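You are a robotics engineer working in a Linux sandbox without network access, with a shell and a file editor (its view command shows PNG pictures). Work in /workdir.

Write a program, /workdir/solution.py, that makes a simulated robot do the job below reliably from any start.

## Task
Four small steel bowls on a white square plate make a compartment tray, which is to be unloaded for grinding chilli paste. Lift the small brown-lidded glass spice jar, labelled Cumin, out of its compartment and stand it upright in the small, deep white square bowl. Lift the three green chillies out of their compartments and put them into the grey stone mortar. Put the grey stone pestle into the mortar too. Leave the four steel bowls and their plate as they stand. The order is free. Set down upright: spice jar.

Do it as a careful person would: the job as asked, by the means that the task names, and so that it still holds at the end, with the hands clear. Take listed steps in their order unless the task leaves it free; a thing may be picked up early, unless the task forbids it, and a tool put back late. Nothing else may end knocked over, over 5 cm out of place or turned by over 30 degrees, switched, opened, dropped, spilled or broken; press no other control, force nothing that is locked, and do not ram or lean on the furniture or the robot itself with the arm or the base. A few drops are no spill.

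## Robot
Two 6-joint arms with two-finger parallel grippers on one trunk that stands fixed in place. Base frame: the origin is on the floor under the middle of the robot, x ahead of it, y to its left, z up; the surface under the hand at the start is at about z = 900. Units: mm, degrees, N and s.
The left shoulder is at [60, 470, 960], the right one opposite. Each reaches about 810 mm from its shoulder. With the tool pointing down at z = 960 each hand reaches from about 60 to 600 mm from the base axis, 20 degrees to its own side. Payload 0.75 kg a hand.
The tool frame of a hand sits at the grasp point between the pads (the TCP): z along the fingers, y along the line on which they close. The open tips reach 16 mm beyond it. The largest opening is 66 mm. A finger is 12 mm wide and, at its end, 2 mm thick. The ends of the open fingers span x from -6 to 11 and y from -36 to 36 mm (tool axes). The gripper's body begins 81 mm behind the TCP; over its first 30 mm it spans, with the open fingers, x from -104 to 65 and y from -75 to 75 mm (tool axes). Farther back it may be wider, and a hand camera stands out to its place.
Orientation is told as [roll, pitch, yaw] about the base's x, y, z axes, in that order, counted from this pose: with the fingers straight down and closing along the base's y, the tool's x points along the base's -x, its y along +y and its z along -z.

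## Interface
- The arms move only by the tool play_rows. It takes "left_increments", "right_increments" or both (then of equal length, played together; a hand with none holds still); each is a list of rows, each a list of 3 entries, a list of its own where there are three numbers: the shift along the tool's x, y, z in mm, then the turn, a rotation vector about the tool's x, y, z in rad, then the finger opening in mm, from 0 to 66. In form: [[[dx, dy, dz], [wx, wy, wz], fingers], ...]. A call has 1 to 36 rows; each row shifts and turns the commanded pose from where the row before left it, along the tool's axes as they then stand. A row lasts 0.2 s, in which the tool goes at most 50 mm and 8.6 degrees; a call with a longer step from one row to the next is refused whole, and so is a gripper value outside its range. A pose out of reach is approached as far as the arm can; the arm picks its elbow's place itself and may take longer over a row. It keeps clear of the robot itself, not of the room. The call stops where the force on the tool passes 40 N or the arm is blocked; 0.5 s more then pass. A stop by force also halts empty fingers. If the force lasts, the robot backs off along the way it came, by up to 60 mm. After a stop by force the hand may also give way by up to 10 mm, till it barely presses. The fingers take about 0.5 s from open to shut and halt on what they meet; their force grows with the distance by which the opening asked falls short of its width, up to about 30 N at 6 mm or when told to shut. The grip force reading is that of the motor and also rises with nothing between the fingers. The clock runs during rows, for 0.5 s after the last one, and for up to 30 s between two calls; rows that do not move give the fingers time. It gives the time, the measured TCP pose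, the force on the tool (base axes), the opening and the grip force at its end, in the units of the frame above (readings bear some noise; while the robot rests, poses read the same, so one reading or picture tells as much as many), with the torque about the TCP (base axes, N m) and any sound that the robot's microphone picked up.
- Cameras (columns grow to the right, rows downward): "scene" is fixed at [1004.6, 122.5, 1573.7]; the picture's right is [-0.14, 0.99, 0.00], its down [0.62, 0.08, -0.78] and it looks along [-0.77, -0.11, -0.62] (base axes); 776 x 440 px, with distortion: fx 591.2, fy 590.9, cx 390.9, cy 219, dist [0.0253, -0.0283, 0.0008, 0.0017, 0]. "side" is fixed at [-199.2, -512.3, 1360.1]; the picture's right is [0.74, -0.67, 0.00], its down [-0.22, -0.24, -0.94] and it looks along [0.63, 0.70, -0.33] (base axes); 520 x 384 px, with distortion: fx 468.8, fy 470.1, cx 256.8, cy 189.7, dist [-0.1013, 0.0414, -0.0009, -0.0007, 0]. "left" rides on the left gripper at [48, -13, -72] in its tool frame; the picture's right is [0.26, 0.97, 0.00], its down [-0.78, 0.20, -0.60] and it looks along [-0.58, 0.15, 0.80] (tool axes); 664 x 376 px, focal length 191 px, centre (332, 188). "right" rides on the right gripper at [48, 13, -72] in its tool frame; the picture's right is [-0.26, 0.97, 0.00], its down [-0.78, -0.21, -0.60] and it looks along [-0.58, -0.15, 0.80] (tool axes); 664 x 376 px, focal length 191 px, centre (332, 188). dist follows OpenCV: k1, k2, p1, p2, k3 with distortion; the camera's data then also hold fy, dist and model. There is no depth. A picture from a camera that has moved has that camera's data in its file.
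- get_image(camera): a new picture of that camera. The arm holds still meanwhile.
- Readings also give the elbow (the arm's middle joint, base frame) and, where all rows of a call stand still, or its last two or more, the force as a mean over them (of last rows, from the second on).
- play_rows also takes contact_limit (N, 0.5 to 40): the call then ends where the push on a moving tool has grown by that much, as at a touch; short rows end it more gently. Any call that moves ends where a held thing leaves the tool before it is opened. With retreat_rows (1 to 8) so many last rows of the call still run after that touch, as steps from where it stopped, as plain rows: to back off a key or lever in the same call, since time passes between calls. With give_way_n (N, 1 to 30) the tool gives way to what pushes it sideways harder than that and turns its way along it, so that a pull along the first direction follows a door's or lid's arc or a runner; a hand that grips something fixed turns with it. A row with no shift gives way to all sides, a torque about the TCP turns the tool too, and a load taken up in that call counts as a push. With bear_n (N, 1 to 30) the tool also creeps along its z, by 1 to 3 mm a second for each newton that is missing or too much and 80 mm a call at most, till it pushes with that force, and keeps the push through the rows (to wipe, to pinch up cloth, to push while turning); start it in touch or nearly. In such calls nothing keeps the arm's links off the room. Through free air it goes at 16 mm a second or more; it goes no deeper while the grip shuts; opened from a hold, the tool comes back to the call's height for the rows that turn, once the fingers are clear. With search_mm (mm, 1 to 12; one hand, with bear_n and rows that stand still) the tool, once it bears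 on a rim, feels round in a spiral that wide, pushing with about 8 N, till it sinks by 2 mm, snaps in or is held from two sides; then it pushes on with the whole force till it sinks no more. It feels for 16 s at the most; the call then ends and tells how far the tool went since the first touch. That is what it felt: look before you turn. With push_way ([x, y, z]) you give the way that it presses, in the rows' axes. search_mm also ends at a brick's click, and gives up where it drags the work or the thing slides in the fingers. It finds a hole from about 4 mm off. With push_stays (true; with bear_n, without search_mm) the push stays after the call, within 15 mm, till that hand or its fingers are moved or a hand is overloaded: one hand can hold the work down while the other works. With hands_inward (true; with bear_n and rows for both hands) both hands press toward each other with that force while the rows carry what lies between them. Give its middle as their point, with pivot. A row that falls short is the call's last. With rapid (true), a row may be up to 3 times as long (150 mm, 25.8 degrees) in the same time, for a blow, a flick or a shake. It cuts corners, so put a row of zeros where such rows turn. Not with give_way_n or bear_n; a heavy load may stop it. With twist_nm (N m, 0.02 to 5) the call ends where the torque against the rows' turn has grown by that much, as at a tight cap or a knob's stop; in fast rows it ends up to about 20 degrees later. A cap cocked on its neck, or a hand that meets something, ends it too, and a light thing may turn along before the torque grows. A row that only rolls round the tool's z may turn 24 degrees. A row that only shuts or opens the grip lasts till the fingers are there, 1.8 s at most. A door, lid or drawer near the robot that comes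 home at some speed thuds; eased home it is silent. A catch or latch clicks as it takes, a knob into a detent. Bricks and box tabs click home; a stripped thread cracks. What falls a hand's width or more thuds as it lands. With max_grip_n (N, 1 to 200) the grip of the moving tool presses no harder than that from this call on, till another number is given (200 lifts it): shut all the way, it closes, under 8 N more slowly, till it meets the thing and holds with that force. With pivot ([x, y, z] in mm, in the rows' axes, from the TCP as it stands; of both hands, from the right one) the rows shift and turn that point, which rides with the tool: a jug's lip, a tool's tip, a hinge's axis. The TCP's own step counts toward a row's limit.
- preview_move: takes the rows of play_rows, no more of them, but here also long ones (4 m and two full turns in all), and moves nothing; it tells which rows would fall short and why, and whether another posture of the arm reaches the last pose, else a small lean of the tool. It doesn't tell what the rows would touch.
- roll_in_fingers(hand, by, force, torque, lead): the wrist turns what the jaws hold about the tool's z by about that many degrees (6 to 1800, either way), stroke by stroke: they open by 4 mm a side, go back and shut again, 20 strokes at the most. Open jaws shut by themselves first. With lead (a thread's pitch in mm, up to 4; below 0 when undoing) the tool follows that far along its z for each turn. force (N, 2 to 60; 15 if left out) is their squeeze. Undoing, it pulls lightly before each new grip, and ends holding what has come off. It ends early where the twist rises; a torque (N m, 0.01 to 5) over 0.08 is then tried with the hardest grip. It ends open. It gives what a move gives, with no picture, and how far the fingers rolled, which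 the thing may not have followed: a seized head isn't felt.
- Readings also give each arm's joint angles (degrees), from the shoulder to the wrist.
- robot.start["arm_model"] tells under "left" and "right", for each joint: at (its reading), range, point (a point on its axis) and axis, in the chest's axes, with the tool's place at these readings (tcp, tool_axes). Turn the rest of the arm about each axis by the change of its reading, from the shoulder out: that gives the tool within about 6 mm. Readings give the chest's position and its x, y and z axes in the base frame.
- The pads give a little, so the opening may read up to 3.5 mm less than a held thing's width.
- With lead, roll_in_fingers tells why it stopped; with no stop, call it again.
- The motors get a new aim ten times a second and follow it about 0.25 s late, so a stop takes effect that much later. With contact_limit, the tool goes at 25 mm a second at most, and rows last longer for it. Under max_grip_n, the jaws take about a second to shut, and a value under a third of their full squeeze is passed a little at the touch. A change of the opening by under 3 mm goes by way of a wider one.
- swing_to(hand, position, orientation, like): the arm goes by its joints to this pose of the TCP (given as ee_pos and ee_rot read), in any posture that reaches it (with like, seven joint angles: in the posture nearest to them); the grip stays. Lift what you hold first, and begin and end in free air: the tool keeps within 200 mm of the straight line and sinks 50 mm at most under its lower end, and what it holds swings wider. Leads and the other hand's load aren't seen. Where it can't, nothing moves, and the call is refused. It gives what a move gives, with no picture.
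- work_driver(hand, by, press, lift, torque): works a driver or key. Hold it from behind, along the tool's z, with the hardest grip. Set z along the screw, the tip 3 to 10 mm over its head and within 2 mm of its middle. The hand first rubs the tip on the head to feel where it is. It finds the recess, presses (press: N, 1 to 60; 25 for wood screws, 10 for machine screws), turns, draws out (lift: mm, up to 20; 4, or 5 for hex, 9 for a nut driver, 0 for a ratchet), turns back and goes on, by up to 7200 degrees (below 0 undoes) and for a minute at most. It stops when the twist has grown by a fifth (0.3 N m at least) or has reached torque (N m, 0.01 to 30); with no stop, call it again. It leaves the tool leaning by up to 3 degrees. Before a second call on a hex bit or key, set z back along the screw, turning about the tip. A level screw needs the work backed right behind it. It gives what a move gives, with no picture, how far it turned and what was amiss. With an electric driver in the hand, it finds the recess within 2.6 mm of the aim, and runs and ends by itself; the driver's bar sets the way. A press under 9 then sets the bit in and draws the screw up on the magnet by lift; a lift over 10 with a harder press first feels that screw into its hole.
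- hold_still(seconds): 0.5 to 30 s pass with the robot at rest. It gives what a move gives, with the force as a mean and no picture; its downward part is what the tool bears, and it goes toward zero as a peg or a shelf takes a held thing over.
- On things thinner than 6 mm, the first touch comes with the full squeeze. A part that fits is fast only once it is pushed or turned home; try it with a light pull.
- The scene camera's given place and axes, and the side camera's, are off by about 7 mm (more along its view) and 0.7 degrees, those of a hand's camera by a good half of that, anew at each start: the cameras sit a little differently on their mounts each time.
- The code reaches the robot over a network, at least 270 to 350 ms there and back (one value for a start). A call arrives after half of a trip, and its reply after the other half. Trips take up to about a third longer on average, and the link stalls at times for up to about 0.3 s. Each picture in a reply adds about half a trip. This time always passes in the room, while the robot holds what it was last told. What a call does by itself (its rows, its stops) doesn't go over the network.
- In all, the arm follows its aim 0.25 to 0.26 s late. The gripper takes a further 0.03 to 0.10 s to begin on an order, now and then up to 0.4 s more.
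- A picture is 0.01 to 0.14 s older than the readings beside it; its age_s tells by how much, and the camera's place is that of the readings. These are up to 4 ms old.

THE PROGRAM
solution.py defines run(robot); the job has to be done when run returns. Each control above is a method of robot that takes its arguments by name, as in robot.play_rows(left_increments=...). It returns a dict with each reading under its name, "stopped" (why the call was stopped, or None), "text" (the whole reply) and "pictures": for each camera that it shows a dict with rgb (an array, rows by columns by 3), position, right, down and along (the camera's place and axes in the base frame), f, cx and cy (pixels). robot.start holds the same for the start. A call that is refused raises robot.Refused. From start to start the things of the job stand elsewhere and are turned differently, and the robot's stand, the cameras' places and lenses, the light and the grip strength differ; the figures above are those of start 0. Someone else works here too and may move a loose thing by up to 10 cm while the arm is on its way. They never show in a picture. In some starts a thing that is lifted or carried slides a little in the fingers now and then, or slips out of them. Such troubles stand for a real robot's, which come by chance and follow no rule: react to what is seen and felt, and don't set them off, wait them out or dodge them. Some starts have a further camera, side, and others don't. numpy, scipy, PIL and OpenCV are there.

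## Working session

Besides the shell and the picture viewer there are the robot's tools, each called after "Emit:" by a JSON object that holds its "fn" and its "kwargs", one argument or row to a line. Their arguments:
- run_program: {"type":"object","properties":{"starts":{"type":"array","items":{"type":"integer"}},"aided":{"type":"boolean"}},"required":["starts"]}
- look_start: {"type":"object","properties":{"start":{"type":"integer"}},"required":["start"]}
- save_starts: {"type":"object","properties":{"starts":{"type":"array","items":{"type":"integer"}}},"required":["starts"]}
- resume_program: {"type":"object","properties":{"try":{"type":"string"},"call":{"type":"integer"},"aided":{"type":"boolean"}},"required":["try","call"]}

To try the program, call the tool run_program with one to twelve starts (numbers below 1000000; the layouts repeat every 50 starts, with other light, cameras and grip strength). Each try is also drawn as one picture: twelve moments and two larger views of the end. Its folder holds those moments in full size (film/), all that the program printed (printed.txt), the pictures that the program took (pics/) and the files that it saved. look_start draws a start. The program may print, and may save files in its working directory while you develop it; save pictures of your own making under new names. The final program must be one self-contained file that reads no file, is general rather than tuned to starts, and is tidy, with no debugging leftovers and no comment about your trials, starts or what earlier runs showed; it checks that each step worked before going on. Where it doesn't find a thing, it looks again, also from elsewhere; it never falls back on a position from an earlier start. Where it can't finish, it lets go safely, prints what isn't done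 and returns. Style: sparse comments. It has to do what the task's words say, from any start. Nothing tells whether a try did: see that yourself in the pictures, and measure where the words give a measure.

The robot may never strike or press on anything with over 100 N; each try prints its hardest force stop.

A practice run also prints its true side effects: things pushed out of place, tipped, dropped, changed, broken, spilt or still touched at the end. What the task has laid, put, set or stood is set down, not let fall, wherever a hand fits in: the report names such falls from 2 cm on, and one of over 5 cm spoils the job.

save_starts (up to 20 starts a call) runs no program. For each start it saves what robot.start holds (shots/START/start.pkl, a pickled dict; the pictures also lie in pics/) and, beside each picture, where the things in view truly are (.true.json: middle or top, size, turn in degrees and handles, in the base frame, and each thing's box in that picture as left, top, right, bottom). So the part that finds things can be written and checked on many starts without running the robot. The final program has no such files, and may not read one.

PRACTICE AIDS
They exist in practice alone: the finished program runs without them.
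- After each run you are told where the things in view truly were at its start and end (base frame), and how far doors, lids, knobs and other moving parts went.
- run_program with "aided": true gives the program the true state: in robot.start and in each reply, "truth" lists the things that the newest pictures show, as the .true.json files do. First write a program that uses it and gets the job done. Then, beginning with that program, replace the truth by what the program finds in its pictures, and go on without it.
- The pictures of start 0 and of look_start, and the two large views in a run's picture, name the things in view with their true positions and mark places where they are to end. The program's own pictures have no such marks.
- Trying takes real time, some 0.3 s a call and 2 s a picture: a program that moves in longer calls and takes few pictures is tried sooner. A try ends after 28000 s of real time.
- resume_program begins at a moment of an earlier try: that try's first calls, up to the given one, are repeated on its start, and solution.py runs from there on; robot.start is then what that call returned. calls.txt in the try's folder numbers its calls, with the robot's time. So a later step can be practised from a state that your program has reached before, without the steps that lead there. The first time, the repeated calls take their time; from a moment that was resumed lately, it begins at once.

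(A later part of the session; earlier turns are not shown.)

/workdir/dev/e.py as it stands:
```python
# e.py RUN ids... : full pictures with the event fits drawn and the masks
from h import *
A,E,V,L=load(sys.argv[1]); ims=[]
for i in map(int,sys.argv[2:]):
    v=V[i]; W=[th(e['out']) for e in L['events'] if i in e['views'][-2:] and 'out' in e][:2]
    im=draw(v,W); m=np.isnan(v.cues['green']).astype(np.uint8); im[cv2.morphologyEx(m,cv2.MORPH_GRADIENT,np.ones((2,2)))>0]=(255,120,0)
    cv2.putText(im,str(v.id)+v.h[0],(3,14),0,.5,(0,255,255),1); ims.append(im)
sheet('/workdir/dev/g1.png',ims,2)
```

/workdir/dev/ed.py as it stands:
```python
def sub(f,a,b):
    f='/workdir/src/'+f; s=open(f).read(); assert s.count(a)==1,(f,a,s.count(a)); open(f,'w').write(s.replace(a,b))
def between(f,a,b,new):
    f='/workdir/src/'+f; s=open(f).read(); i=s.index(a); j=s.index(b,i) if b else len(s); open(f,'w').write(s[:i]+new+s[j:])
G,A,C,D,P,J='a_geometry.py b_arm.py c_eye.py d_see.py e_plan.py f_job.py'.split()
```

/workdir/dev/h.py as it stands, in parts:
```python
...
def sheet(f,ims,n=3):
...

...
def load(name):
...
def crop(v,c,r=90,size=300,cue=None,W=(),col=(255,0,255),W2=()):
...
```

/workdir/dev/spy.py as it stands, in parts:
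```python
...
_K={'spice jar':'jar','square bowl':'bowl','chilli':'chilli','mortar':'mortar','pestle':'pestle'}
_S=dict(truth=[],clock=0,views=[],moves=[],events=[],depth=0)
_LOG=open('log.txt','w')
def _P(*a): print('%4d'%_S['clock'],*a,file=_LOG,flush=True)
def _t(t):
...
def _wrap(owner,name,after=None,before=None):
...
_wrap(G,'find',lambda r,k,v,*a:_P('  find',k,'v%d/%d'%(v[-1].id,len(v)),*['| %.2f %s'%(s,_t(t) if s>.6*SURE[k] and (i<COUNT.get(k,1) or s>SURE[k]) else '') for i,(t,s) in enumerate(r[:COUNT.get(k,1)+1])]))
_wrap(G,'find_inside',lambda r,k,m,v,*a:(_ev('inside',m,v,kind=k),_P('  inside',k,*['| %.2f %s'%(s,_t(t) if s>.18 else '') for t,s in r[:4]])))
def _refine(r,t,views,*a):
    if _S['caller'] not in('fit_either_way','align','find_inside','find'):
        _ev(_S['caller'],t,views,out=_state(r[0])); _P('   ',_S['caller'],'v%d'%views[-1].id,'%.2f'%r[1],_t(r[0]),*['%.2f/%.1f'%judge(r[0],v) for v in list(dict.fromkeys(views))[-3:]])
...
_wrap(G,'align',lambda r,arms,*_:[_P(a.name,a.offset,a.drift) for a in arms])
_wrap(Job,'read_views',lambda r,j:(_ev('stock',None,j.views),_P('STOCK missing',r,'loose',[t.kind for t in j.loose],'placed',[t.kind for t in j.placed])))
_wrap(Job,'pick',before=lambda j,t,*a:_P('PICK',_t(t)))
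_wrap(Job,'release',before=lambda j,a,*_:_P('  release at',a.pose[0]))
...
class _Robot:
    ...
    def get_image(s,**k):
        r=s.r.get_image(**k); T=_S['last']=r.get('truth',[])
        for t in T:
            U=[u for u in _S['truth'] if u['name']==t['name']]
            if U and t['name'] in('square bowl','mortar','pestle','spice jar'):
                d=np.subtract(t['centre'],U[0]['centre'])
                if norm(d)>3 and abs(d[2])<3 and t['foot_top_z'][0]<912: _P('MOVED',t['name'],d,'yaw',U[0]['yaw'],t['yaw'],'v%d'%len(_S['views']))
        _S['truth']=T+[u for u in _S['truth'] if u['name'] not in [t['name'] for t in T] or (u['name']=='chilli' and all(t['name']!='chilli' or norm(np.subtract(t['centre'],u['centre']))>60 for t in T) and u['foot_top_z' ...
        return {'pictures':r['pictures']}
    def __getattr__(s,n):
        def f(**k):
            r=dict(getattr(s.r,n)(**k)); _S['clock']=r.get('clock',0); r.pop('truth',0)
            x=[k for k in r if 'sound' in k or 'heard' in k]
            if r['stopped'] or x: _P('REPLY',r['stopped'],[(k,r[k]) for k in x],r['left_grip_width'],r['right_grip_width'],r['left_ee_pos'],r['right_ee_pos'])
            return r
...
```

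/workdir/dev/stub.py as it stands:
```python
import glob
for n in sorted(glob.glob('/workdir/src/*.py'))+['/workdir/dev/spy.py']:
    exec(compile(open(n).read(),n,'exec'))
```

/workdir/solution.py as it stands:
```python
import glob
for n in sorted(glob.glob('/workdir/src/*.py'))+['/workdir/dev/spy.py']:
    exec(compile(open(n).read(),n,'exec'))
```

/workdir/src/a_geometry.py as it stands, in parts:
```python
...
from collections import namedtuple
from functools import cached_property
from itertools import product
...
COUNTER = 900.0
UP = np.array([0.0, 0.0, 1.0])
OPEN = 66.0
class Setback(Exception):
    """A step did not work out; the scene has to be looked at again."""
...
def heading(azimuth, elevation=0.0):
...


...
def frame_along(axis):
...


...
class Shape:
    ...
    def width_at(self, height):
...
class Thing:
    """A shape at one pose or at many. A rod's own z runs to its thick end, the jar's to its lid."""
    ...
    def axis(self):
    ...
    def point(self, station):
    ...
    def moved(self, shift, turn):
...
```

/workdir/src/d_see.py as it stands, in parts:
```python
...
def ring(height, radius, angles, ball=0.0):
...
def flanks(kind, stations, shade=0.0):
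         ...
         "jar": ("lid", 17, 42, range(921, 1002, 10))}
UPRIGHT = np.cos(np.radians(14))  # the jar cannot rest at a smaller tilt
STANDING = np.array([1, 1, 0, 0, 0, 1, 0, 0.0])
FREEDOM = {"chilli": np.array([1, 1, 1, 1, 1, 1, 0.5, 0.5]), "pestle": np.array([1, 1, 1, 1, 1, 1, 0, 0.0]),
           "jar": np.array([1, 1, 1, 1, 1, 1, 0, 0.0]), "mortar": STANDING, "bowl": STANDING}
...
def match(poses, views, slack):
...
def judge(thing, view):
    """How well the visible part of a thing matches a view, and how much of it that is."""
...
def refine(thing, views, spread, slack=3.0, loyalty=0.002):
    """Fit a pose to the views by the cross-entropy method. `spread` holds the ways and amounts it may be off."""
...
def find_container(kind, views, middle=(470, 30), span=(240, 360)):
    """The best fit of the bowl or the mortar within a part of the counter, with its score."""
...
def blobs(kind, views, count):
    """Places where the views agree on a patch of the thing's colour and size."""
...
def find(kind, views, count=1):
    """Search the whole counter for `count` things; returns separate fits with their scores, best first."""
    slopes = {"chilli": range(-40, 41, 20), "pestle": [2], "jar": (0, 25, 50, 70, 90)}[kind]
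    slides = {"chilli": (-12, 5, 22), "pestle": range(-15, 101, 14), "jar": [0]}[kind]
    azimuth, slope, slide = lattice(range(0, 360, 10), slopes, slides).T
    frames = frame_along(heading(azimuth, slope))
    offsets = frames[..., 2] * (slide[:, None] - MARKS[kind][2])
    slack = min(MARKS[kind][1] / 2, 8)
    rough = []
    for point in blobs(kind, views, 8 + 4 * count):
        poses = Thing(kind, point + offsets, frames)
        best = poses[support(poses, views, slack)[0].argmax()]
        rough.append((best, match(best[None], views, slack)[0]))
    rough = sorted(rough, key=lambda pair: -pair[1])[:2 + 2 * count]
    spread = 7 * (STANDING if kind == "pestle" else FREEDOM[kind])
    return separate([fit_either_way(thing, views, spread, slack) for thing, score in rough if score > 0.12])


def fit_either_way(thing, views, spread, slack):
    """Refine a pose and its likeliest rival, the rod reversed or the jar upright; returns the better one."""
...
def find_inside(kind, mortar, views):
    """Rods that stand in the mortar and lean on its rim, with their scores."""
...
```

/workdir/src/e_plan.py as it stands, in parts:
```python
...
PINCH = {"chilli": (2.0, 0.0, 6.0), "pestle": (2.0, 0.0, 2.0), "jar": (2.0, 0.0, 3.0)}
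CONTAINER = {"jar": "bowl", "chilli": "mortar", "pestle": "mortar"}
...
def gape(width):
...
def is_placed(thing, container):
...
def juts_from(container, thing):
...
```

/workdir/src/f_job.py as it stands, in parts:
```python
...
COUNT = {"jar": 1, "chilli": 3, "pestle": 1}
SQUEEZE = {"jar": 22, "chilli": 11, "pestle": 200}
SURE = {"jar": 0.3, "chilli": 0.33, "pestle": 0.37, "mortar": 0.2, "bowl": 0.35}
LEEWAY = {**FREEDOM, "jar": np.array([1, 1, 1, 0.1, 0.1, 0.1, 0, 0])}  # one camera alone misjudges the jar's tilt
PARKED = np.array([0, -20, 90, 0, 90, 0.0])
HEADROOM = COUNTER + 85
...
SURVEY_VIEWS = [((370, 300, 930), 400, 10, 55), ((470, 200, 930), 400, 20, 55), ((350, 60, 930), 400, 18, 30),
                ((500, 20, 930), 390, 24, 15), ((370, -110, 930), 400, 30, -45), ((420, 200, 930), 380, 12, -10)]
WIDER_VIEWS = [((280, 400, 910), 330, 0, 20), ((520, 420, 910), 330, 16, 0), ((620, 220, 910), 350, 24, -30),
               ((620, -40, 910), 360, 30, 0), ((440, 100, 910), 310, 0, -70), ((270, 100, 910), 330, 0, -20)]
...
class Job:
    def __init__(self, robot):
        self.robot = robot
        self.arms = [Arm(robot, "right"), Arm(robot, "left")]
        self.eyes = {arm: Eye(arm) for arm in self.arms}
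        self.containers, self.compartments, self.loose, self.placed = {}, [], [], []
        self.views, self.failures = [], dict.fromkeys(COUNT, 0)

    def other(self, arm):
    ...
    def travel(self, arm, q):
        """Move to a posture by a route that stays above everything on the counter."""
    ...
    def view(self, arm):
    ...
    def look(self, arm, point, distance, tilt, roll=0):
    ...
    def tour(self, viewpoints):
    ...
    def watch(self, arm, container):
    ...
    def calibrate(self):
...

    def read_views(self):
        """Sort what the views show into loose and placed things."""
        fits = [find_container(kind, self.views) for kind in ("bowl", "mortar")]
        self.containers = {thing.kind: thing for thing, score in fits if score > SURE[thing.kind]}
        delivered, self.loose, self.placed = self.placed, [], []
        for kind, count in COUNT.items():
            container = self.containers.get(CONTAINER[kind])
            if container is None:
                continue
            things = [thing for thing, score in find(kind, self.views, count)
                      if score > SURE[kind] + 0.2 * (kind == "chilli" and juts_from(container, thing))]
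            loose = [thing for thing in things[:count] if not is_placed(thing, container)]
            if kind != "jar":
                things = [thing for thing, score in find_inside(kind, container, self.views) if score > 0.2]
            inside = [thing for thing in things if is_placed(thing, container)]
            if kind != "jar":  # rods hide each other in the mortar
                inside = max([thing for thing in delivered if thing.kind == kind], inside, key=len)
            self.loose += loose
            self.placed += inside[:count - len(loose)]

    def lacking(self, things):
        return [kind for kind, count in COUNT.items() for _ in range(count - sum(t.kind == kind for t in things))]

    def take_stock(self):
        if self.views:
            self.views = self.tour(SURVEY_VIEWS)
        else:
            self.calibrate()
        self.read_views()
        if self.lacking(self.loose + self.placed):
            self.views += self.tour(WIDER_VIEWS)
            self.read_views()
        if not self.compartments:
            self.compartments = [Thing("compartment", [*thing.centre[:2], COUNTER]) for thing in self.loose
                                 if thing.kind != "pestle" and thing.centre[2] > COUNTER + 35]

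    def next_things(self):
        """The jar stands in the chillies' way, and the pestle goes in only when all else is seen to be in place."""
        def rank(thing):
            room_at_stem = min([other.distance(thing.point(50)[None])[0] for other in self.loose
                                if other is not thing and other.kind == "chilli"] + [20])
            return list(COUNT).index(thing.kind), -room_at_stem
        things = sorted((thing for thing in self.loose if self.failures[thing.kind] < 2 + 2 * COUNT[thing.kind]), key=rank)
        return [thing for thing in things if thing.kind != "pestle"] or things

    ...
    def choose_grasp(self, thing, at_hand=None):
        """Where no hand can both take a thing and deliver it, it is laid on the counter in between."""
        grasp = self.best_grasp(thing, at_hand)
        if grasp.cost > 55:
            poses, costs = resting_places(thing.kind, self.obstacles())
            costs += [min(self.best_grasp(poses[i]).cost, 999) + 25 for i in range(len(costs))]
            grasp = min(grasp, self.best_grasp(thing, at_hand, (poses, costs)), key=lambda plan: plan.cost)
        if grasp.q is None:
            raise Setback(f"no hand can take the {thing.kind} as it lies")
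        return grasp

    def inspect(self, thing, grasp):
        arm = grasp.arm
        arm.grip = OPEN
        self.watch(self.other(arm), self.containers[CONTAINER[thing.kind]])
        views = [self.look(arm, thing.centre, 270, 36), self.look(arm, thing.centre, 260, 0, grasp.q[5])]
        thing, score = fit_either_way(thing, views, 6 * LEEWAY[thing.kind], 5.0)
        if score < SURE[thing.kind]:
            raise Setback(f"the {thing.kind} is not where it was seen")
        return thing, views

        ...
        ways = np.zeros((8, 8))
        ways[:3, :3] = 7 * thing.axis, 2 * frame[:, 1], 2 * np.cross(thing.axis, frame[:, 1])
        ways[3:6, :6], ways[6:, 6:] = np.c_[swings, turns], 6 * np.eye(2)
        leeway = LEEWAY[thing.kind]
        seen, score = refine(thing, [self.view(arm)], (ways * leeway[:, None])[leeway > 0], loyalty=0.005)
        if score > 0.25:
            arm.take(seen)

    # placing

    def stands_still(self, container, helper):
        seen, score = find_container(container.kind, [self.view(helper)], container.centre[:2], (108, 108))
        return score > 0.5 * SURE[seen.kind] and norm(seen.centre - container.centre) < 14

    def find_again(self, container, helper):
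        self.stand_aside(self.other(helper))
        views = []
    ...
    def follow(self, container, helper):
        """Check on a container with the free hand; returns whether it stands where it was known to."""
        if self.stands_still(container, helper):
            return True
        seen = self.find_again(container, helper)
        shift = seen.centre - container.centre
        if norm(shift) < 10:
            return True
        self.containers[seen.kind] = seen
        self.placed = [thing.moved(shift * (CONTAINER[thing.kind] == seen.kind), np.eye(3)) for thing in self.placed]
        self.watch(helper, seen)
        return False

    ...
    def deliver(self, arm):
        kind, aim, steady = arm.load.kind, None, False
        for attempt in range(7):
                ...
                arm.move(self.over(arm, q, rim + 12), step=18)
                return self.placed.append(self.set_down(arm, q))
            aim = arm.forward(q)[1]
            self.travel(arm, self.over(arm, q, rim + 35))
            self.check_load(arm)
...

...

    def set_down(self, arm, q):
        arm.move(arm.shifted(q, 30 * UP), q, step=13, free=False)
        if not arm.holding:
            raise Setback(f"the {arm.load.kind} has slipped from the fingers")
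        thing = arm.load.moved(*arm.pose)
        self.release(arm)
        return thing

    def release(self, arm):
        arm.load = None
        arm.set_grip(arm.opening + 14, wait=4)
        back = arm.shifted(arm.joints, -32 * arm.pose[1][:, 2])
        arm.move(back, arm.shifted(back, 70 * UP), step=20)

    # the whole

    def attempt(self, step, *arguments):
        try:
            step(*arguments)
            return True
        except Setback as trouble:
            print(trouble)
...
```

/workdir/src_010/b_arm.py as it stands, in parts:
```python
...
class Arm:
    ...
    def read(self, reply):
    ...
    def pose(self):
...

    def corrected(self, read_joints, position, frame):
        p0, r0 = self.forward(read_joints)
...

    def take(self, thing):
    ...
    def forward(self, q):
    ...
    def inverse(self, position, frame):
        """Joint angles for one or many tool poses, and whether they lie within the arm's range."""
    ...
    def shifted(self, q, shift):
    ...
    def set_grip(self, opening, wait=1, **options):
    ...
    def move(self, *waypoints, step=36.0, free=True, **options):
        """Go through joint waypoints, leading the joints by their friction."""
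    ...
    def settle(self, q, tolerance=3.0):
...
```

```bash
cd /workdir/dev; export OMP_NUM_THREADS=1 OPENBLAS_NUM_THREADS=1; cat > j8.py <<'E'
from h import *
P0=dict(PROBES['jar'])
var={'old':P0,
 'b':{"lid": ring(51, 19, range(0, 181, 60)) + ring(34, 19.5, range(180, 361, 45)),
      "brown": ring(51, 19, range(30, 181, 60)) + flanks("jar", (46, 38, 18, 13, 8),1),
      "solid": flanks("jar", (-12, -34)) + ring(-51, 21, (240, 300))},
 'c':{"lid": ring(34, 19.5, range(180, 361, 45)),
      "brown": ring(51, 19, range(0, 181, 30)) + flanks("jar", (42, 22, 17, 12, 7),1),
      "solid": flanks("jar", (-12, -34)) + ring(-51, 21, (240, 300))}}
for r in sys.argv[1:]:
    A,E,V,L=load(r); print('==',r); n=0
    for e in L['events']:
        if e['name']!='stock' or len(e['views'])>12: continue
        n+=1
        if n>2 and not(r[-1]=='4' and n in(4,5)): continue
        views=[V[i] for i in e['views']]; u=[u for v in views for u in v.truth if u['name']=='spice jar'][-1]; out=[]
        for name,p in var.items():
            PROBES['jar']=p; F=find('jar',views); t,s=F[0]
            free=refine(t,views,5*FREEDOM['jar'],4)[0]
            out.append('%s %.2f/%.2f %s el%d(%d)'%(name,s,F[1][1] if len(F)>1 else 0,(t.centre-u['centre']).round().astype(int),np.degrees(np.arcsin(t.axis[2])),np.degrees(np.arcsin(free.axis[2]))))
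        print('t%d'%u['tilt'],' | '.join(out))
E
(python j8.py 010_start2 010_start3 010_start4 008_start0 > a.txt & python j8.py 010_start5 010_start10 010_start11 008_start1 > b.txt; wait); cat a.txt b.txt | sed 's/  */ /g'; python e.py 010_start4 24 23
```

```text
== 010_start2
t0 old 0.57/0.22 [-3 0 0] el90(88) | b 0.64/0.24 [-3 1 0] el90(88) | c 0.63/0.22 [-3 0 0] el90(88)
t0 old 0.50/0.04 [-4 3 -3] el90(87) | b 0.54/0.14 [-4 3 -3] el90(88) | c 0.53/0.07 [-4 3 -4] el90(87)
== 010_start3
t0 old 0.54/0.18 [-2 0 0] el90(87) | b 0.60/0.23 [-2 -1 -1] el90(87) | c 0.58/0.21 [-3 -1 0] el90(88)
t0 old 0.41/0.17 [-2 0 -4] el90(87) | b 0.46/0.18 [-3 -1 -4] el90(88) | c 0.45/0.20 [-2 0 -5] el90(87)
== 010_start4
t0 old 0.60/0.19 [ 2 0 -1] el90(89) | b 0.66/0.20 [2 0 0] el90(88) | c 0.65/0.20 [1 0 0] el90(88)
t0 old 0.40/0.21 [ 2 2 -1] el90(86) | b 0.44/0.23 [ 2 2 -1] el90(86) | c 0.43/0.23 [ 2 1 -4] el90(86)
t103 old 0.20/0.18 [-95 128 -43] el66(63) | b 0.23/0.22 [-94 130 -44] el67(66) | c 0.24/0.22 [ 1 2 -1] el-14(-16)
t103 old 0.19/0.17 [-95 128 -45] el63(63) | b 0.23/0.22 [ 2 2 -2] el-13(-17) | c 0.23/0.21 [ 1 2 -1] el-15(-17)
== 008_start0
t0 old 0.58/0.21 [-5 -8 1] el90(88) | b 0.63/0.24 [-5 -8 1] el90(88) | c 0.62/0.25 [-6 -8 1] el90(88)
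== 010_start5
t0 old 0.56/0.20 [ 2 1 -1] el90(88) | b 0.61/0.21 [ 2 0 -1] el90(88) | c 0.58/0.21 [ 2 0 -1] el90(87)
t0 old 0.38/0.16 [ 3 1 -7] el90(86) | b 0.43/0.18 [ 3 0 -6] el90(86) | c 0.42/0.18 [ 2 1 -5] el90(85)
== 010_start10
t0 old 0.52/0.28 [0 4 0] el90(88) | b 0.57/0.27 [0 4 0] el90(87) | c 0.56/0.24 [0 4 0] el90(87)
t0 old 0.41/0.26 [ 0 4 -1] el90(86) | b 0.45/0.26 [ 0 4 -2] el90(87) | c 0.44/0.21 [ 0 4 -1] el90(85)
== 010_start11
t0 old 0.57/0.22 [-2 3 1] el90(88) | b 0.63/0.29 [-3 3 1] el90(89) | c 0.61/0.30 [-3 3 0] el90(89)
t0 old 0.52/0.29 [-3 3 -3] el90(88) | b 0.56/0.32 [-2 4 -3] el90(88) | c 0.55/0.32 [-3 4 -4] el90(88)
== 008_start1
t0 old 0.50/0.22 [-2 0 -2] el90(89) | b 0.56/0.23 [-2 -1 -1] el90(89) | c 0.54/0.23 [-2 -1 -2] el90(88)
t13 old 0.49/0.18 [-3 1 -3] el75(75) | b 0.36/0.19 [ 5 -7 -5] el90(75) | c 0.34/0.19 [ 4 -7 -5] el90(75)
```

View /workdir/dev/g1.png

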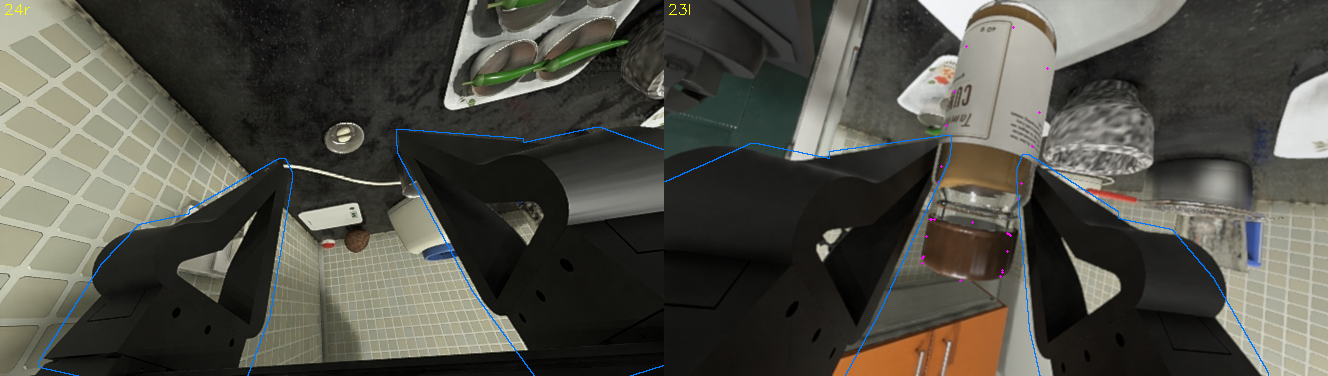

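```bash
cd /workdir/dev; export OMP_NUM_THREADS=1 OPENBLAS_NUM_THREADS=1; cat > j9.py <<'E'
from h import *
A,E,V,L=load('010_start4'); u=[u for u in V[104].truth if u['name']=='spice jar'][0]; print(u)
sheet('g1.png',[crop(V[i],u['centre'],80,200,c) for c in (None,'lid','brown') for i in (98,99,100,102,104,106)],6)
E
python j9.py
```

```text
{'name': 'spice jar', 'centre': [319.0, 71.0, 937.0], 'size': [43.0, 43.0, 100.0], 'yaw': 31.0, 'tilt': 103, 'foot_top_z': [896.0, 977.0]}
```

View /workdir/dev/g1.png

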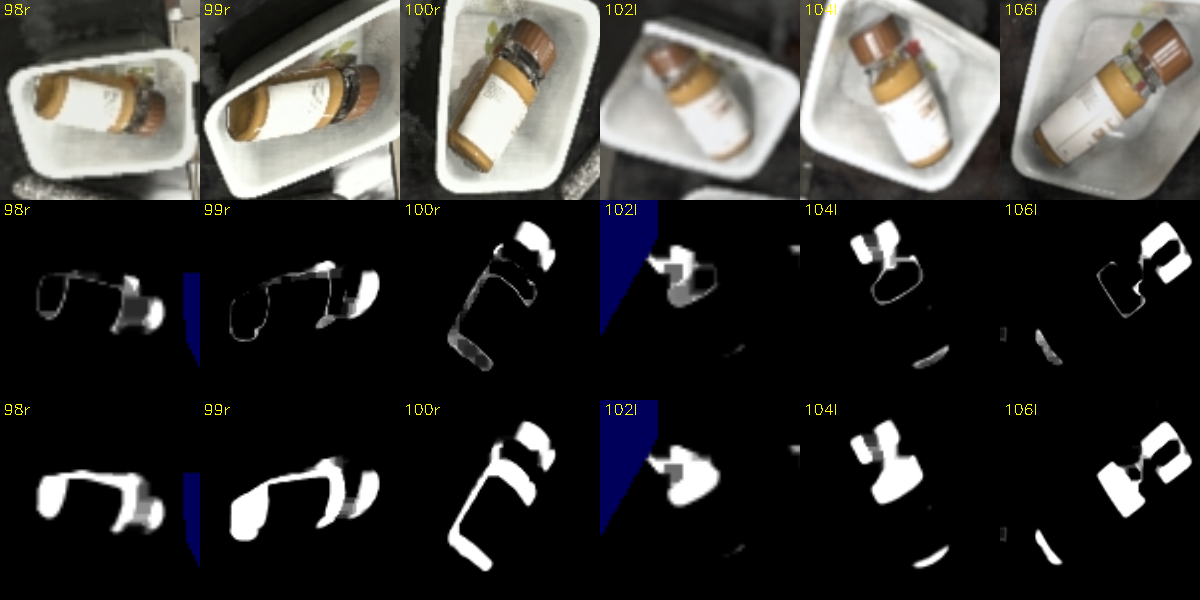

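```bash
cd /workdir/dev; export OMP_NUM_THREADS=1 OPENBLAS_NUM_THREADS=1; python - <<'E'
from ed import *
sub(D,'np.cos(np.radians(14))  # the jar cannot rest at a smaller tilt','np.cos(np.radians(7))')
sub(D,'"jar": (0, 25, 50, 70, 90)','"jar": (-20, 0, 25, 50, 70, 90)')
s=open('j8.py').read(); i=s.index("var={"); j=s.index("for r in sys")
open('j8.py','w').write(s[:i]+'''var={
 'd':{"lid": ring(51, 19, range(0, 181, 60)) + ring(34, 19.5, range(180, 361, 45)),
      "brown": ring(51, 19, range(30, 181, 60)) + flanks("jar", (46, 38),0.5)+ flanks("jar", (12,8,4),2) + ring(-48, 19, (220, 320)),
      "solid": flanks("jar", (-12, -34))},
 'e':{"lid": ring(50, 19, range(0, 181, 60)) + ring(34, 19, range(180, 361, 60)),
      "brown": ring(50, 19, range(30, 181, 60)) + flanks("jar", (46, 38),0.5)+ flanks("jar", (11,5),2) + ring(0, 19.5, (225, 270, 315)),
      "solid": flanks("jar", (-12, -34))+ ring(-50, 21, (240, 300))},
 'f':{"lid": ring(50, 19, range(0, 181, 60)) + ring(34, 19, range(180, 361, 60)),
      "brown": ring(50, 19, range(30, 181, 60)) + flanks("jar", (46, 38),0.5)+ flanks("jar", (11,7,3),2),
      "solid": flanks("jar", (-12, -34))+ ring(-50, 21, (240, 300))}}
'''+s[j:].replace("(t.centre-u['centre']).round().astype(int)","int((t.centre-u['centre'])[2])"))
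E
(python j8.py 010_start2 010_start3 010_start4 008_start0 > a.txt & python j8.py 010_start5 010_start10 010_start11 008_start1 > b.txt; wait); cat a.txt b.txt | grep -v == | sed 's/  */ /g'
```

```text
t0 d 0.63/0.24 0 el90(88) | e 0.64/0.21 2 el90(88) | f 0.64/0.24 0 el90(87)
t0 d 0.54/0.05 -2 el90(88) | e 0.59/0.05 0 el90(89) | f 0.58/0.05 -1 el90(88)
t0 d 0.59/0.22 0 el90(88) | e 0.61/0.22 2 el90(88) | f 0.63/0.25 1 el90(88)
t0 d 0.46/0.20 -2 el90(87) | e 0.52/0.19 0 el90(89) | f 0.53/0.20 -1 el90(87)
t0 d 0.66/0.20 0 el90(88) | e 0.67/0.20 3 el90(88) | f 0.68/0.21 1 el90(88)
t0 d 0.44/0.23 -2 el90(86) | e 0.49/0.17 0 el90(87) | f 0.49/0.24 0 el90(86)
t103 d 0.23/0.14 -43 el62(62) | e 0.22/0.15 -44 el64(63) | f 0.24/0.17 -44 el67(67)
t103 d 0.22/0.14 -45 el61(62) | e 0.21/0.14 -43 el68(68) | f 0.23/0.17 -43 el68(67)
t0 d 0.63/0.26 0 el90(88) | e 0.66/0.23 3 el90(89) | f 0.65/0.24 1 el90(88)
t0 d 0.61/0.21 0 el90(88) | e 0.61/0.21 1 el90(87) | f 0.64/0.22 0 el90(88)
t0 d 0.40/0.17 -6 el90(86) | e 0.45/0.18 0 el90(88) | f 0.46/0.20 -4 el90(87)
t0 d 0.58/0.35 1 el90(88) | e 0.60/0.29 3 el90(89) | f 0.60/0.34 2 el90(88)
t0 d 0.45/0.29 0 el90(86) | e 0.50/0.26 2 el90(87) | f 0.51/0.29 0 el90(86)
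t0 d 0.62/0.30 1 el90(88) | e 0.64/0.25 3 el90(89) | f 0.64/0.24 2 el90(88)
t0 d 0.54/0.35 -1 el90(87) | e 0.61/0.28 0 el90(88) | f 0.61/0.34 0 el90(88)
t0 d 0.56/0.24 -1 el90(89) | e 0.57/0.21 2 el90(87) | f 0.57/0.23 0 el90(89)
t13 d 0.52/0.19 -2 el76(76) | e 0.54/0.17 0 el76(76) | f 0.55/0.23 -1 el76(76)
```

```bash
cd /workdir/dev; export OMP_NUM_THREADS=1 OPENBLAS_NUM_THREADS=1; python - <<'E'
from ed import *
between(D,'    "jar": {"lid"','    "mortar": {','''    "jar": {"lid": ring(50.5, 19, range(0, 181, 60)) + ring(34.5, 19, range(180, 361, 60)),
            "brown": ring(50.5, 19, (30, 90, 150)) + flanks("jar", (46, 38), 0.5) + flanks("jar", (12, 6), 2)
            + ring(1.5, 19.5, (225, 270, 315)),
            "solid": flanks("jar", (-12, -34)) + ring(-50, 21, (240, 300))},
''')
E
cat > j9.py <<'E'
from h import *
A,E,V,L=load('010_start4'); W=V[96:108]
P=Thing('jar',[[319,71,937]]*36,frame_along(heading(np.arange(0,360,10),-13)))
s=match(P,W,8); t=P[s.argmax()]; print(s.max(),t.point(42)); r=refine(t,W,7*FREEDOM['jar'],8); print(r[0].centre,r[0].axis,r[1],['%.2f'%judge(r[0],v)[0] for v in W])
print(blobs('jar',W,12).astype(int).tolist())
sheet('g1.png',[crop(V[i],t.centre,80,200,c,[r[0]]) for c in (None,) for i in (98,99,100,102,104,106)],6)
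E
python j9.py
```

```text
0.2762685486885169 [292.7 102.3 927.6]
[318.7  74.1 933. ] [-0.7  0.7 -0.2] 0.2061625443220883 ['0.11', '-0.00', '0.03', '0.06', '0.28', '0.06', '0.27', '0.09', '0.36', '-0.01', '0.54', '0.19']
[[284, 98, 941], [362, -106, 921], [722, 266, 921], [542, 344, 921], [200, 44, 941], [242, 218, 961], [200, -58, 951], [242, 212, 931], [200, -22, 941], [212, -154, 921]]
```

```bash
cd /workdir/dev; export OMP_NUM_THREADS=1 OPENBLAS_NUM_THREADS=1; python - <<'E'
from ed import *
between(J,'    def read_views(','    def lacking(','''    def read_views(self):
        """Sort what the views show into loose and placed things; returns the sightings that are in doubt."""
        fits = [find_container(kind, self.views) for kind in ("bowl", "mortar")]
        self.containers = {thing.kind: thing for thing, score in fits if score > SURE[thing.kind]}
        self.loose, self.placed, doubtful = [], [], []
        for kind, count in COUNT.items():
            container = self.containers.get(CONTAINER[kind])
            if container is None:
                continue
            delivered, things = [thing for thing in self.delivered if thing.kind == kind], []
            for thing, score in find(kind, self.views, count):
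                surplus = kind != "jar" and len(things) + len(delivered) >= count
                if score > SURE[kind] + (0.2 if kind == "chilli" and juts_from(container, thing) else 0.1 * surplus):
                    things.append(thing)
                elif score > 0.5 * SURE[kind] and (kind == "jar" or not juts_from(container, thing)):
                    doubtful.append(thing)
            loose = [thing for thing in things[:count] if not is_placed(thing, container)]
            self.loose += loose
            # rods hide each other in the mortar, so one that was put there and lies nowhere else counts as placed
            self.placed += (things if kind == "jar" else delivered[::-1])[:count - len(loose)]
        return doubtful

    def clear_up(self, doubtful):
        """Look closely at doubtful sightings of what is lacking, and for rods that fell into the mortar."""
        for thing in doubtful:
            if thing.kind in self.lacking(self.loose + self.placed):
                with suppress(Setback):
                    thing = self.inspect(self.arms[int(thing.centre[1] > 0)], thing)[0]
                    placed = is_placed(thing, self.containers[CONTAINER[thing.kind]])
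                    (self.placed if placed else self.loose).append(thing)
        mortar = self.containers.get("mortar")
        for kind in ("chilli", "pestle") if mortar else ():
            for thing, score in find_inside(kind, mortar, self.views):
                if score > 0.2 and is_placed(thing, mortar) and kind in self.lacking(self.loose + self.placed):
                    self.placed.append(thing)

''')
between(J,'    def take_stock(','    def next_things(','''    def take_stock(self):
        if self.views:
            self.views = self.tour(SURVEY_VIEWS)
        else:
            self.calibrate()
        self.read_views()
        if self.lacking(self.loose + self.placed):
            self.views += self.tour(WIDER_VIEWS)
            self.clear_up(self.read_views())
        self.delivered = [thing for thing in self.delivered if CONTAINER[thing.kind] not in self.containers]
        self.delivered += self.placed
        if self.tray_untouched:
            self.compartments = [Thing("compartment", [*thing.centre[:2], COUNTER]) for thing in self.loose
                                 if thing.kind != "pestle" and thing.centre[2] > COUNTER + 35]

''')
sub(J,'''        self.containers, self.compartments, self.loose, self.placed = {}, [], [], []
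        self.views, self.failures = [], dict.fromkeys(COUNT, 0)
''','''        self.containers, self.compartments, self.tray_untouched = {}, [], True
        self.loose, self.placed, self.delivered = [], [], []
        self.views, self.failures = [], dict.fromkeys(COUNT, 0)
''')
sub(G,'from functools','from contextlib import suppress\nfrom functools')
between(J,'    def inspect(','    # placing','''    def inspect(self, arm, thing, roll=0):
        arm.grip = OPEN
        views = [self.look(arm, thing.centre, 270, 36), self.look(arm, thing.centre, 260, 0, roll)]
        thing, score = fit_either_way(thing, views, 6 * LEEWAY[thing.kind], 5.0)
        if min(score / 0.8, judge(thing, views[1])[0] / 1.2) < SURE[thing.kind]:
            raise Setback(f"the {thing.kind} is not where it was seen")
        return thing, views

    def pick(self, thing):
        kind, arm, grasp = thing.kind, None, self.choose_grasp(thing)
        for _ in self.arms:
            if grasp.arm is not arm:
                arm = grasp.arm
                self.watch(self.other(arm), self.containers[CONTAINER[kind]])
                thing, views = self.inspect(arm, thing, grasp.q[5])
                grasp = self.choose_grasp(thing, arm)
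        _, arm, station, q, _ = grasp
        position, frame = arm.forward(q)
        reach, width = position - thing.point(station), thing.shape.width_at(station)
        arm.grip = gape(width)
        self.travel(arm, arm.shifted(q, -80 * frame[:, 2]))
        for back in (40 if kind == "jar" else 26, 0):
            views += [self.view(arm)] * 2
            thing = refine(thing, views, 4 * LEEWAY[kind])[0]
            if judge(thing, views[-1])[0] < 0.7 * SURE[kind]:
                raise Setback(f"the {kind} has moved")
            q = arm.inverse(thing.point(station) + reach, frame)[0]
            arm.move(arm.shifted(q, -back * frame[:, 2]), step=16)
        arm.settle(q)
        self.tray_untouched = False
        arm.set_grip(0, max_grip_n=SQUEEZE[kind])
        if not 0.3 < arm.opening / width < 1.45:
            raise Setback(f"the fingers missed the {kind}")
        arm.take(thing)
        arm.move(arm.shifted(q, 70 * UP), step=18)
        self.check_load(arm)
        return grasp

    def check_load(self, arm):
        """Make sure that the load is still held, and see how it sits in the fingers now."""
        arm.check_hold()
        position, frame = arm.pose
        thing = arm.load.moved(position, frame)
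        slide, droop = GIVE[thing.kind]
        turns = (frame * [2, droop, 3]).T
        swings = np.cross(np.radians(turns), thing.centre - position - frame @ PINCH[thing.kind])
        ways = np.zeros((8, 8))
        ways[:3, :3] = slide * thing.axis, 2 * frame[:, 1], 1.5 * np.cross(thing.axis, frame[:, 1])
        ways[3:6, :6], ways[6:, 6:] = np.c_[swings, turns], 4 * np.eye(2)
        leeway = LEEWAY[thing.kind]
        seen, score = refine(thing, [self.view(arm)], (ways * leeway[:, None])[leeway > 0], loyalty=0.01)
        if score > 0.22:
            arm.take(seen)

''')
sub(J,'PARKED =','GIVE = {"jar": (15, 14), "chilli": (4, 7), "pestle": (7, 22)}  # how far a load may slide and droop in the fingers\nPARKED =')
sub(A,'''    def corrected(''','''    def check_hold(self):
        if not self.holding:
            raise Setback(f"the {self.load.kind} has slipped from the fingers")

    def corrected(''')
sub(J,'''    def stands_still(self, container, helper):
''','''    def stands_still(self, container, helper):
        self.watch(helper, container)
''')
sub(J,'''        self.placed = [thing.moved(shift * (CONTAINER[thing.kind] == seen.kind), np.eye(3)) for thing in self.placed]
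        self.watch(helper, seen)
''','''        for thing in self.placed:
            thing.centre += shift * (CONTAINER[thing.kind] == seen.kind)
        self.watch(helper, seen)
''')
sub(J,'''                return self.placed.append(self.set_down(arm, q))
''','''                self.placed.append(self.set_down(arm, q))
                return self.delivered.append(self.placed[-1])
''')
between(J,'    def set_down(','    # the whole','''    def set_down(self, arm, q):
        arm.check_hold()
        arm.move(arm.shifted(q, 30 * UP), q, step=13, free=False)
        arm.check_hold()
        if arm.pose[0][2] - arm.forward(q)[0][2] > 42:
            arm.move(arm.shifted(arm.joints, 30 * UP), step=18)
            raise Setback(f"something is in the way of the {arm.load.kind}")
        thing = arm.load.moved(*arm.pose)
        self.release(arm)
        return thing

    def release(self, arm):
        arm.load = None
        arm.move(arm.joints, free=False)  # takes the strain off, so that the hand does not jump as it opens
        arm.set_grip(arm.opening + 14, wait=4)
        back = arm.shifted(arm.joints, -36 * arm.pose[1][:, 2])
        arm.move(back, step=16, free=False)
        arm.grip = min(arm.grip + 20, OPEN)
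        arm.move(arm.shifted(back, 70 * UP), step=20)

''')
E
cat p1.py; sed -n '/def lower_in_place/,/def set_down/p' ../src/f_job.py | head -3
```

```text
from h import *
np.set_printoptions(precision=0)
def layout(s):
    d=pickle.load(open(f'/workdir/shots/{s}/start.pkl','rb'))
    T=json.load(open(glob.glob(f'/workdir/shots/{s}/pics/*scene*true.json')[0])); T=T if isinstance(T,list) else T['things']
    J=Job(types.SimpleNamespace(start=d)); W=things(T)
    J.containers={t.kind:t for t in W if t.kind not in COUNT}; J.loose=[t for t in W if t.kind in COUNT]
    J.compartments=[Thing('compartment',[*t.centre[:2],900]) for t in J.loose if t.kind!='pestle']
    return J
if __name__=='__main__':
  for s in map(int,sys.argv[1:]):
    J=layout(s); out='%d'%s
    for t in sorted(J.loose,key=lambda t:(list(COUNT).index(t.kind),-t.centre[1].round(-1),-t.centre[0])):
        J.loose.remove(t); obs=J.obstacles()
        c,st,q,a=min([(*plan_pick(a,t,J.goals(a,t.kind),obs),a) for a in J.arms],key=lambda p:p[0])
        if q is None: out+=' |%s NONE'%t.kind[0]; continue
        p,f=a.forward(q); a.load=t.moved(-f.T@p,f.T); r=plan_place(a,J.goals(a,t.kind),obs)
        if r is None: out+=' |%s NOPLACE'%t.kind[0]; continue
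        u=a.load.moved(*a.forward(r)); J.placed.append(u)
        out+=' |%s%s %d s%d e%d tw%d>e%d t%d sl%d z%d'%(t.kind[0],a.name[0].upper(),c,st,q[2],q[3],r[2],180-r[[1,2,4]].sum(),np.degrees(np.arcsin(abs(u.axis[2]))),u.centre[2]) if t.kind!='jar' else ' j%s %d'%(a.name[0].upper(),c)
    print(out)
    def lower_in_place(self, arm):
        points = arm.load.moved(*arm.pose).surface()
        spheres = np.r_[arm.body(arm.joints), np.insert(points, 3, 0.0, axis=1)]
```

```bash
cd /workdir/dev; export OMP_NUM_THREADS=1 OPENBLAS_NUM_THREADS=1; sed -i 's/for t in sorted(J.loose,key=.*$/for t in [t for t in J.next_things() if t.kind!="pestle"]+[t for t in J.loose if t.kind=="pestle"]:/; s/a.load=t.moved(-f.T@p,f.T);/a.load=t.moved(-f.T@p,f.T); a.opening=t.shape.width_at(st)-1;/' p1.py; time (python p1.py 0 1 2 3 4 5 6 7 > a.txt & python p1.py 8 9 10 11 12 13 14 15 > b.txt; wait); cat a.txt b.txt
```

```text
0 jL 5 |cR 28 s-20 e63 tw-10>e71 t82 sl82 z988 |cR 47 s-20 e54 tw-24>e74 t85 sl78 z987 |cL 61 s-10 e49 tw20>e69 t33 sl56 z971 |pL 6 s-18 e91 tw4>e113 t79 sl75 z1000
1 jR 7 |cR 17 s-10 e77 tw-10>e46 t48 sl64 z975 |cR 34 s-20 e56 tw-5>e57 t57 sl64 z975 |cR 48 s20 e67 tw21>e90 t79 sl78 z987 |pL 9 s-32 e106 tw0>e81 t63 sl63 z996
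2 jR 7 |cR 15 s-10 e85 tw-5>e58 t54 sl61 z974 |cR 30 s-10 e58 tw-17>e61 t57 sl74 z979 |cR 48 s20 e67 tw21>e92 t79 sl78 z987 |pL 9 s-18 e101 tw-18>e111 t82 sl76 z1000
3 jR 5 |cR 16 s-10 e85 tw-5>e57 t54 sl61 z974 |cR 30 s-10 e58 tw-17>e60 t57 sl74 z979 |cR 48 s20 e67 tw21>e92 t79 sl78 z987 |pL 10 s-18 e124 tw24>e105 t82 sl73 z999
4 jL 4 |cR 13 s-10 e85 tw-5>e60 t54 sl61 z974 |cR 29 s-10 e58 tw-11>e50 t48 sl60 z979 |cR 47 s-20 e51 tw0>e70 t66 sl60 z974 |pL 10 s-18 e94 tw0>e70 t60 sl62 z1002
5 jR 7 |cR 15 s-10 e85 tw-5>e59 t54 sl61 z974 |cR 30 s-10 e58 tw-17>e62 t57 sl74 z979 |cR 48 s20 e67 tw21>e93 t79 sl78 z987 |pL 10 s-18 e116 tw-9>e105 t82 sl74 z999
6 jL 5 |cR 21 s-10 e77 tw-10>e47 t51 sl67 z976 |cR 35 s-20 e56 tw-11>e59 t63 sl75 z980 |cR 48 s20 e67 tw21>e87 t79 sl78 z987 |pL 8 s-32 e102 tw0>e86 t63 sl62 z995
7 jR 7 |cR 21 s-10 e77 tw-10>e47 t51 sl67 z976 |cR 36 s-20 e56 tw0>e59 t63 sl64 z975 |cR 51 s20 e72 tw22>e85 t76 sl78 z987 |pL 8 s-32 e106 tw0>e90 t63 sl63 z996
8 jL 5 |cR 25 s-10 e68 tw-5>e46 t54 sl63 z975 |cR 44 s-20 e49 tw0>e54 t63 sl61 z974 |cR 52 s20 e54 tw28>e82 t73 sl77 z987 |pL 11 s-32 e86 tw0>e59 t57 sl55 z999
9 jR 5 |cR 29 s-20 e60 tw-10>e50 t66 sl82 z981 |cR 45 s-20 e54 tw-25>e76 t82 sl81 z988 |cR 64 s20 e54 tw28>e66 t66 sl83 z981 |pL 3 s-18 e93 tw0>e63 t57 sl56 z999
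10 jL 5 |cR 35 s-20 e52 tw-11>e70 t82 sl84 z988 |cR 52 s20 e60 tw20>e71 t79 sl78 z987 |cR 77 s20 e57 tw39>e58 t60 sl77 z980 |pL 3 s-18 e79 tw-5>e78 t54 sl66 z997
11 jR 7 |cR 15 s-10 e81 tw-5>e59 t54 sl61 z974 |cR 31 s-10 e61 tw-12>e47 t48 sl57 z978 |cR 50 s20 e61 tw20>e93 t79 sl78 z987 |pL 12 s-32 e89 tw15>e92 t88 sl76 z1000
12 jR 5 |cR 17 s-10 e77 tw-11>e51 t51 sl65 z975 |cR 37 s-10 e55 tw-18>e57 t57 sl73 z979 |cR 50 s20 e61 tw20>e90 t79 sl78 z987 |pL 12 s-32 e117 tw-10>e93 t85 sl76 z1000
13 jL 7 |cR 28 s-20 e63 tw-10>e51 t66 sl82 z981 |cR 45 s-20 e54 tw-24>e77 t82 sl81 z988 |cR 53 s20 e60 tw21>e75 t76 sl78 z987 |pL 3 s-32 e85 tw0>e93 t63 sl65 z996
14 jR 7 |cR 11 s-10 e85 tw-5>e51 t48 sl55 z977 |cR 32 s-10 e58 tw-17>e49 t45 sl62 z973 |cR 48 s20 e67 tw21>e95 t79 sl78 z987 |pL 9 s-32 e77 tw10>e105 t85 sl76 z1000
15 jR 5 |cR 25 s-10 e81 tw-5>e46 t54 sl63 z975 |cR 35 s-20 e56 tw-11>e55 t63 sl75 z980 |cR 48 s20 e67 tw21>e84 t79 sl78 z987 |pL 8 s-18 e96 tw5>e73 t51 sl63 z996
real	1m4.270s
user	1m57.845s
sys	0m8.568s
```

```bash
cd /workdir/dev; export OMP_NUM_THREADS=1 OPENBLAS_NUM_THREADS=1; python - <<'E'
from ed import *
sub(J,'''            return list(COUNT).index(thing.kind), -room_at_stem''','''            return list(COUNT).index(thing.kind), -room_at_stem - thing.centre[0] / 3''')
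sub(J,'grasp.cost > 55','grasp.cost > 80')
sub(J,'999) + 25','999) + 45')
E
(python p1.py 0 1 2 4 > a.txt & python p1.py 8 9 10 13 > b.txt; wait); cat a.txt b.txt
```

```text
0 jL 5 |cR 45 s-20 e54 tw-24>e72 t82 sl81 z988 |cR 53 s20 e60 tw21>e70 t76 sl78 z987 |cR 46 s-20 e63 tw-10>e48 t69 sl85 z981 |pL 3 s-32 e91 tw5>e77 t51 sl63 z996
1 jR 7 |cR 19 s-10 e59 tw-5>e55 t54 sl61 z974 |cR 46 s-20 e51 tw0>e65 t66 sl60 z974 |cR 28 s-20 e75 tw-10>e90 t82 sl82 z988 |pL 10 s-18 e107 tw0>e75 t54 sl54 z998
2 jR 7 |cR 15 s-10 e59 tw-5>e58 t54 sl61 z974 |cR 46 s-20 e51 tw0>e68 t66 sl60 z974 |cR 28 s-20 e75 tw-10>e92 t82 sl82 z988 |pL 8 s-32 e105 tw-6>e78 t57 sl64 z996
4 jL 4 |cR 13 s-10 e59 tw-5>e56 t51 sl58 z973 |cR 46 s-10 e60 tw-7>e65 t60 sl57 z978 |cR 28 s-20 e75 tw-10>e70 t63 sl79 z980 |pL 8 s-32 e94 tw0>e60 t57 sl55 z999
8 jL 5 |cR 32 s-20 e49 tw0>e54 t63 sl61 z974 |cR 52 s20 e54 tw28>e82 t73 sl77 z987 |cR 30 s-10 e68 tw-5>e50 t57 sl66 z981 |pL 11 s-32 e86 tw0>e65 t60 sl58 z994
9 jR 5 |cR 38 s-20 e57 tw0>e49 t69 sl65 z975 |cR 52 s20 e54 tw28>e73 t73 sl77 z987 |cR 38 s-20 e60 tw-10>e50 t66 sl82 z981 |pL 6 s-18 e81 tw5>e97 t85 sl83 z1001
10 jL 5 |cR 50 s20 e60 tw20>e71 t79 sl78 z987 |cR 70 s20 e46 tw28>e69 t73 sl74 z986 |cR 54 s-20 e52 tw-5>e48 t72 sl81 z981 |pL 4 s-18 e75 tw-10>e109 t79 sl73 z999
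13 jL 7 |cR 36 s-20 e57 tw0>e46 t66 sl63 z975 |cR 48 s20 e60 tw21>e75 t76 sl78 z987 |cR 37 s-20 e63 tw-10>e51 t66 sl82 z981 |pL 9 s-32 e85 tw0>e93 t63 sl65 z996
```

```bash
cd /workdir && python - <<'E'
s=open('dev/spy.py').read()
s=s.replace("_wrap(G,'find_inside'","_wrap(G,'find_container',lambda r,k,v,*a:_P('  find',k,'v%d/%d'%(v[-1].id,len(v)),'%.2f'%r[1],_t(r[0])))\n_wrap(G,'find_inside'")
s=s.replace("'find_inside','find')","'find_inside','find','find_container')")
s=s.replace("_P('STOCK missing',r,","_P('STOCK doubt',len(r),")
s=s.replace("_wrap(Job,'pick',before=lambda j,t,*a:_P('PICK',_t(t)))","_wrap(Job,'pick',before=lambda j,t,*a:_P('PICK',_t(t),'call',_S['calls']))")
s=s.replace("depth=0)","calls=0)").replace("        r=s.r.get_image(**k);","        _S['calls']+=1; r=s.r.get_image(**k);").replace("            r=dict(getattr(s.r,n)(**k));","            _S['calls']+=1; r=dict(getattr(s.r,n)(**k));")
open('dev/spy.py','w').write(s)
E
cat > dev/S <<'E'
#!/bin/bash
# S NNN : short summary of all runs with that number
for d in $(ls -d /workdir/runs/$1_* | sort -V); do echo "== $(basename $d) $(grep -c PICK $d/log.txt) picks, down: $(grep set_down $d/log.txt | sed -E 's/.*miss \[ *[^ ]+ +[^ ]+ +([^] ]+) *\].*(F[0-9]+)/\1\2/' | tr '\n' ' ')"
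grep "SETBACK\|MOVED\|REPLY\|RELAY\|Trace" $d/log.txt | sed 's/  */ /g' | cut -c1-110 | head -${N:-8}
grep FINAL $d/log.txt | sed -E 's/.*FINAL (.)[a-z ]* /\1/; s/\.0?//g; s/  */ /g; s/\[ /[/g; s/ t [0-9]+ \[([0-9]+),.*/\1/' | tr '\n' ' '; echo; done
E
chmod +x dev/S; cp dev/stub.py solution.py
```

```text
(no output)
```

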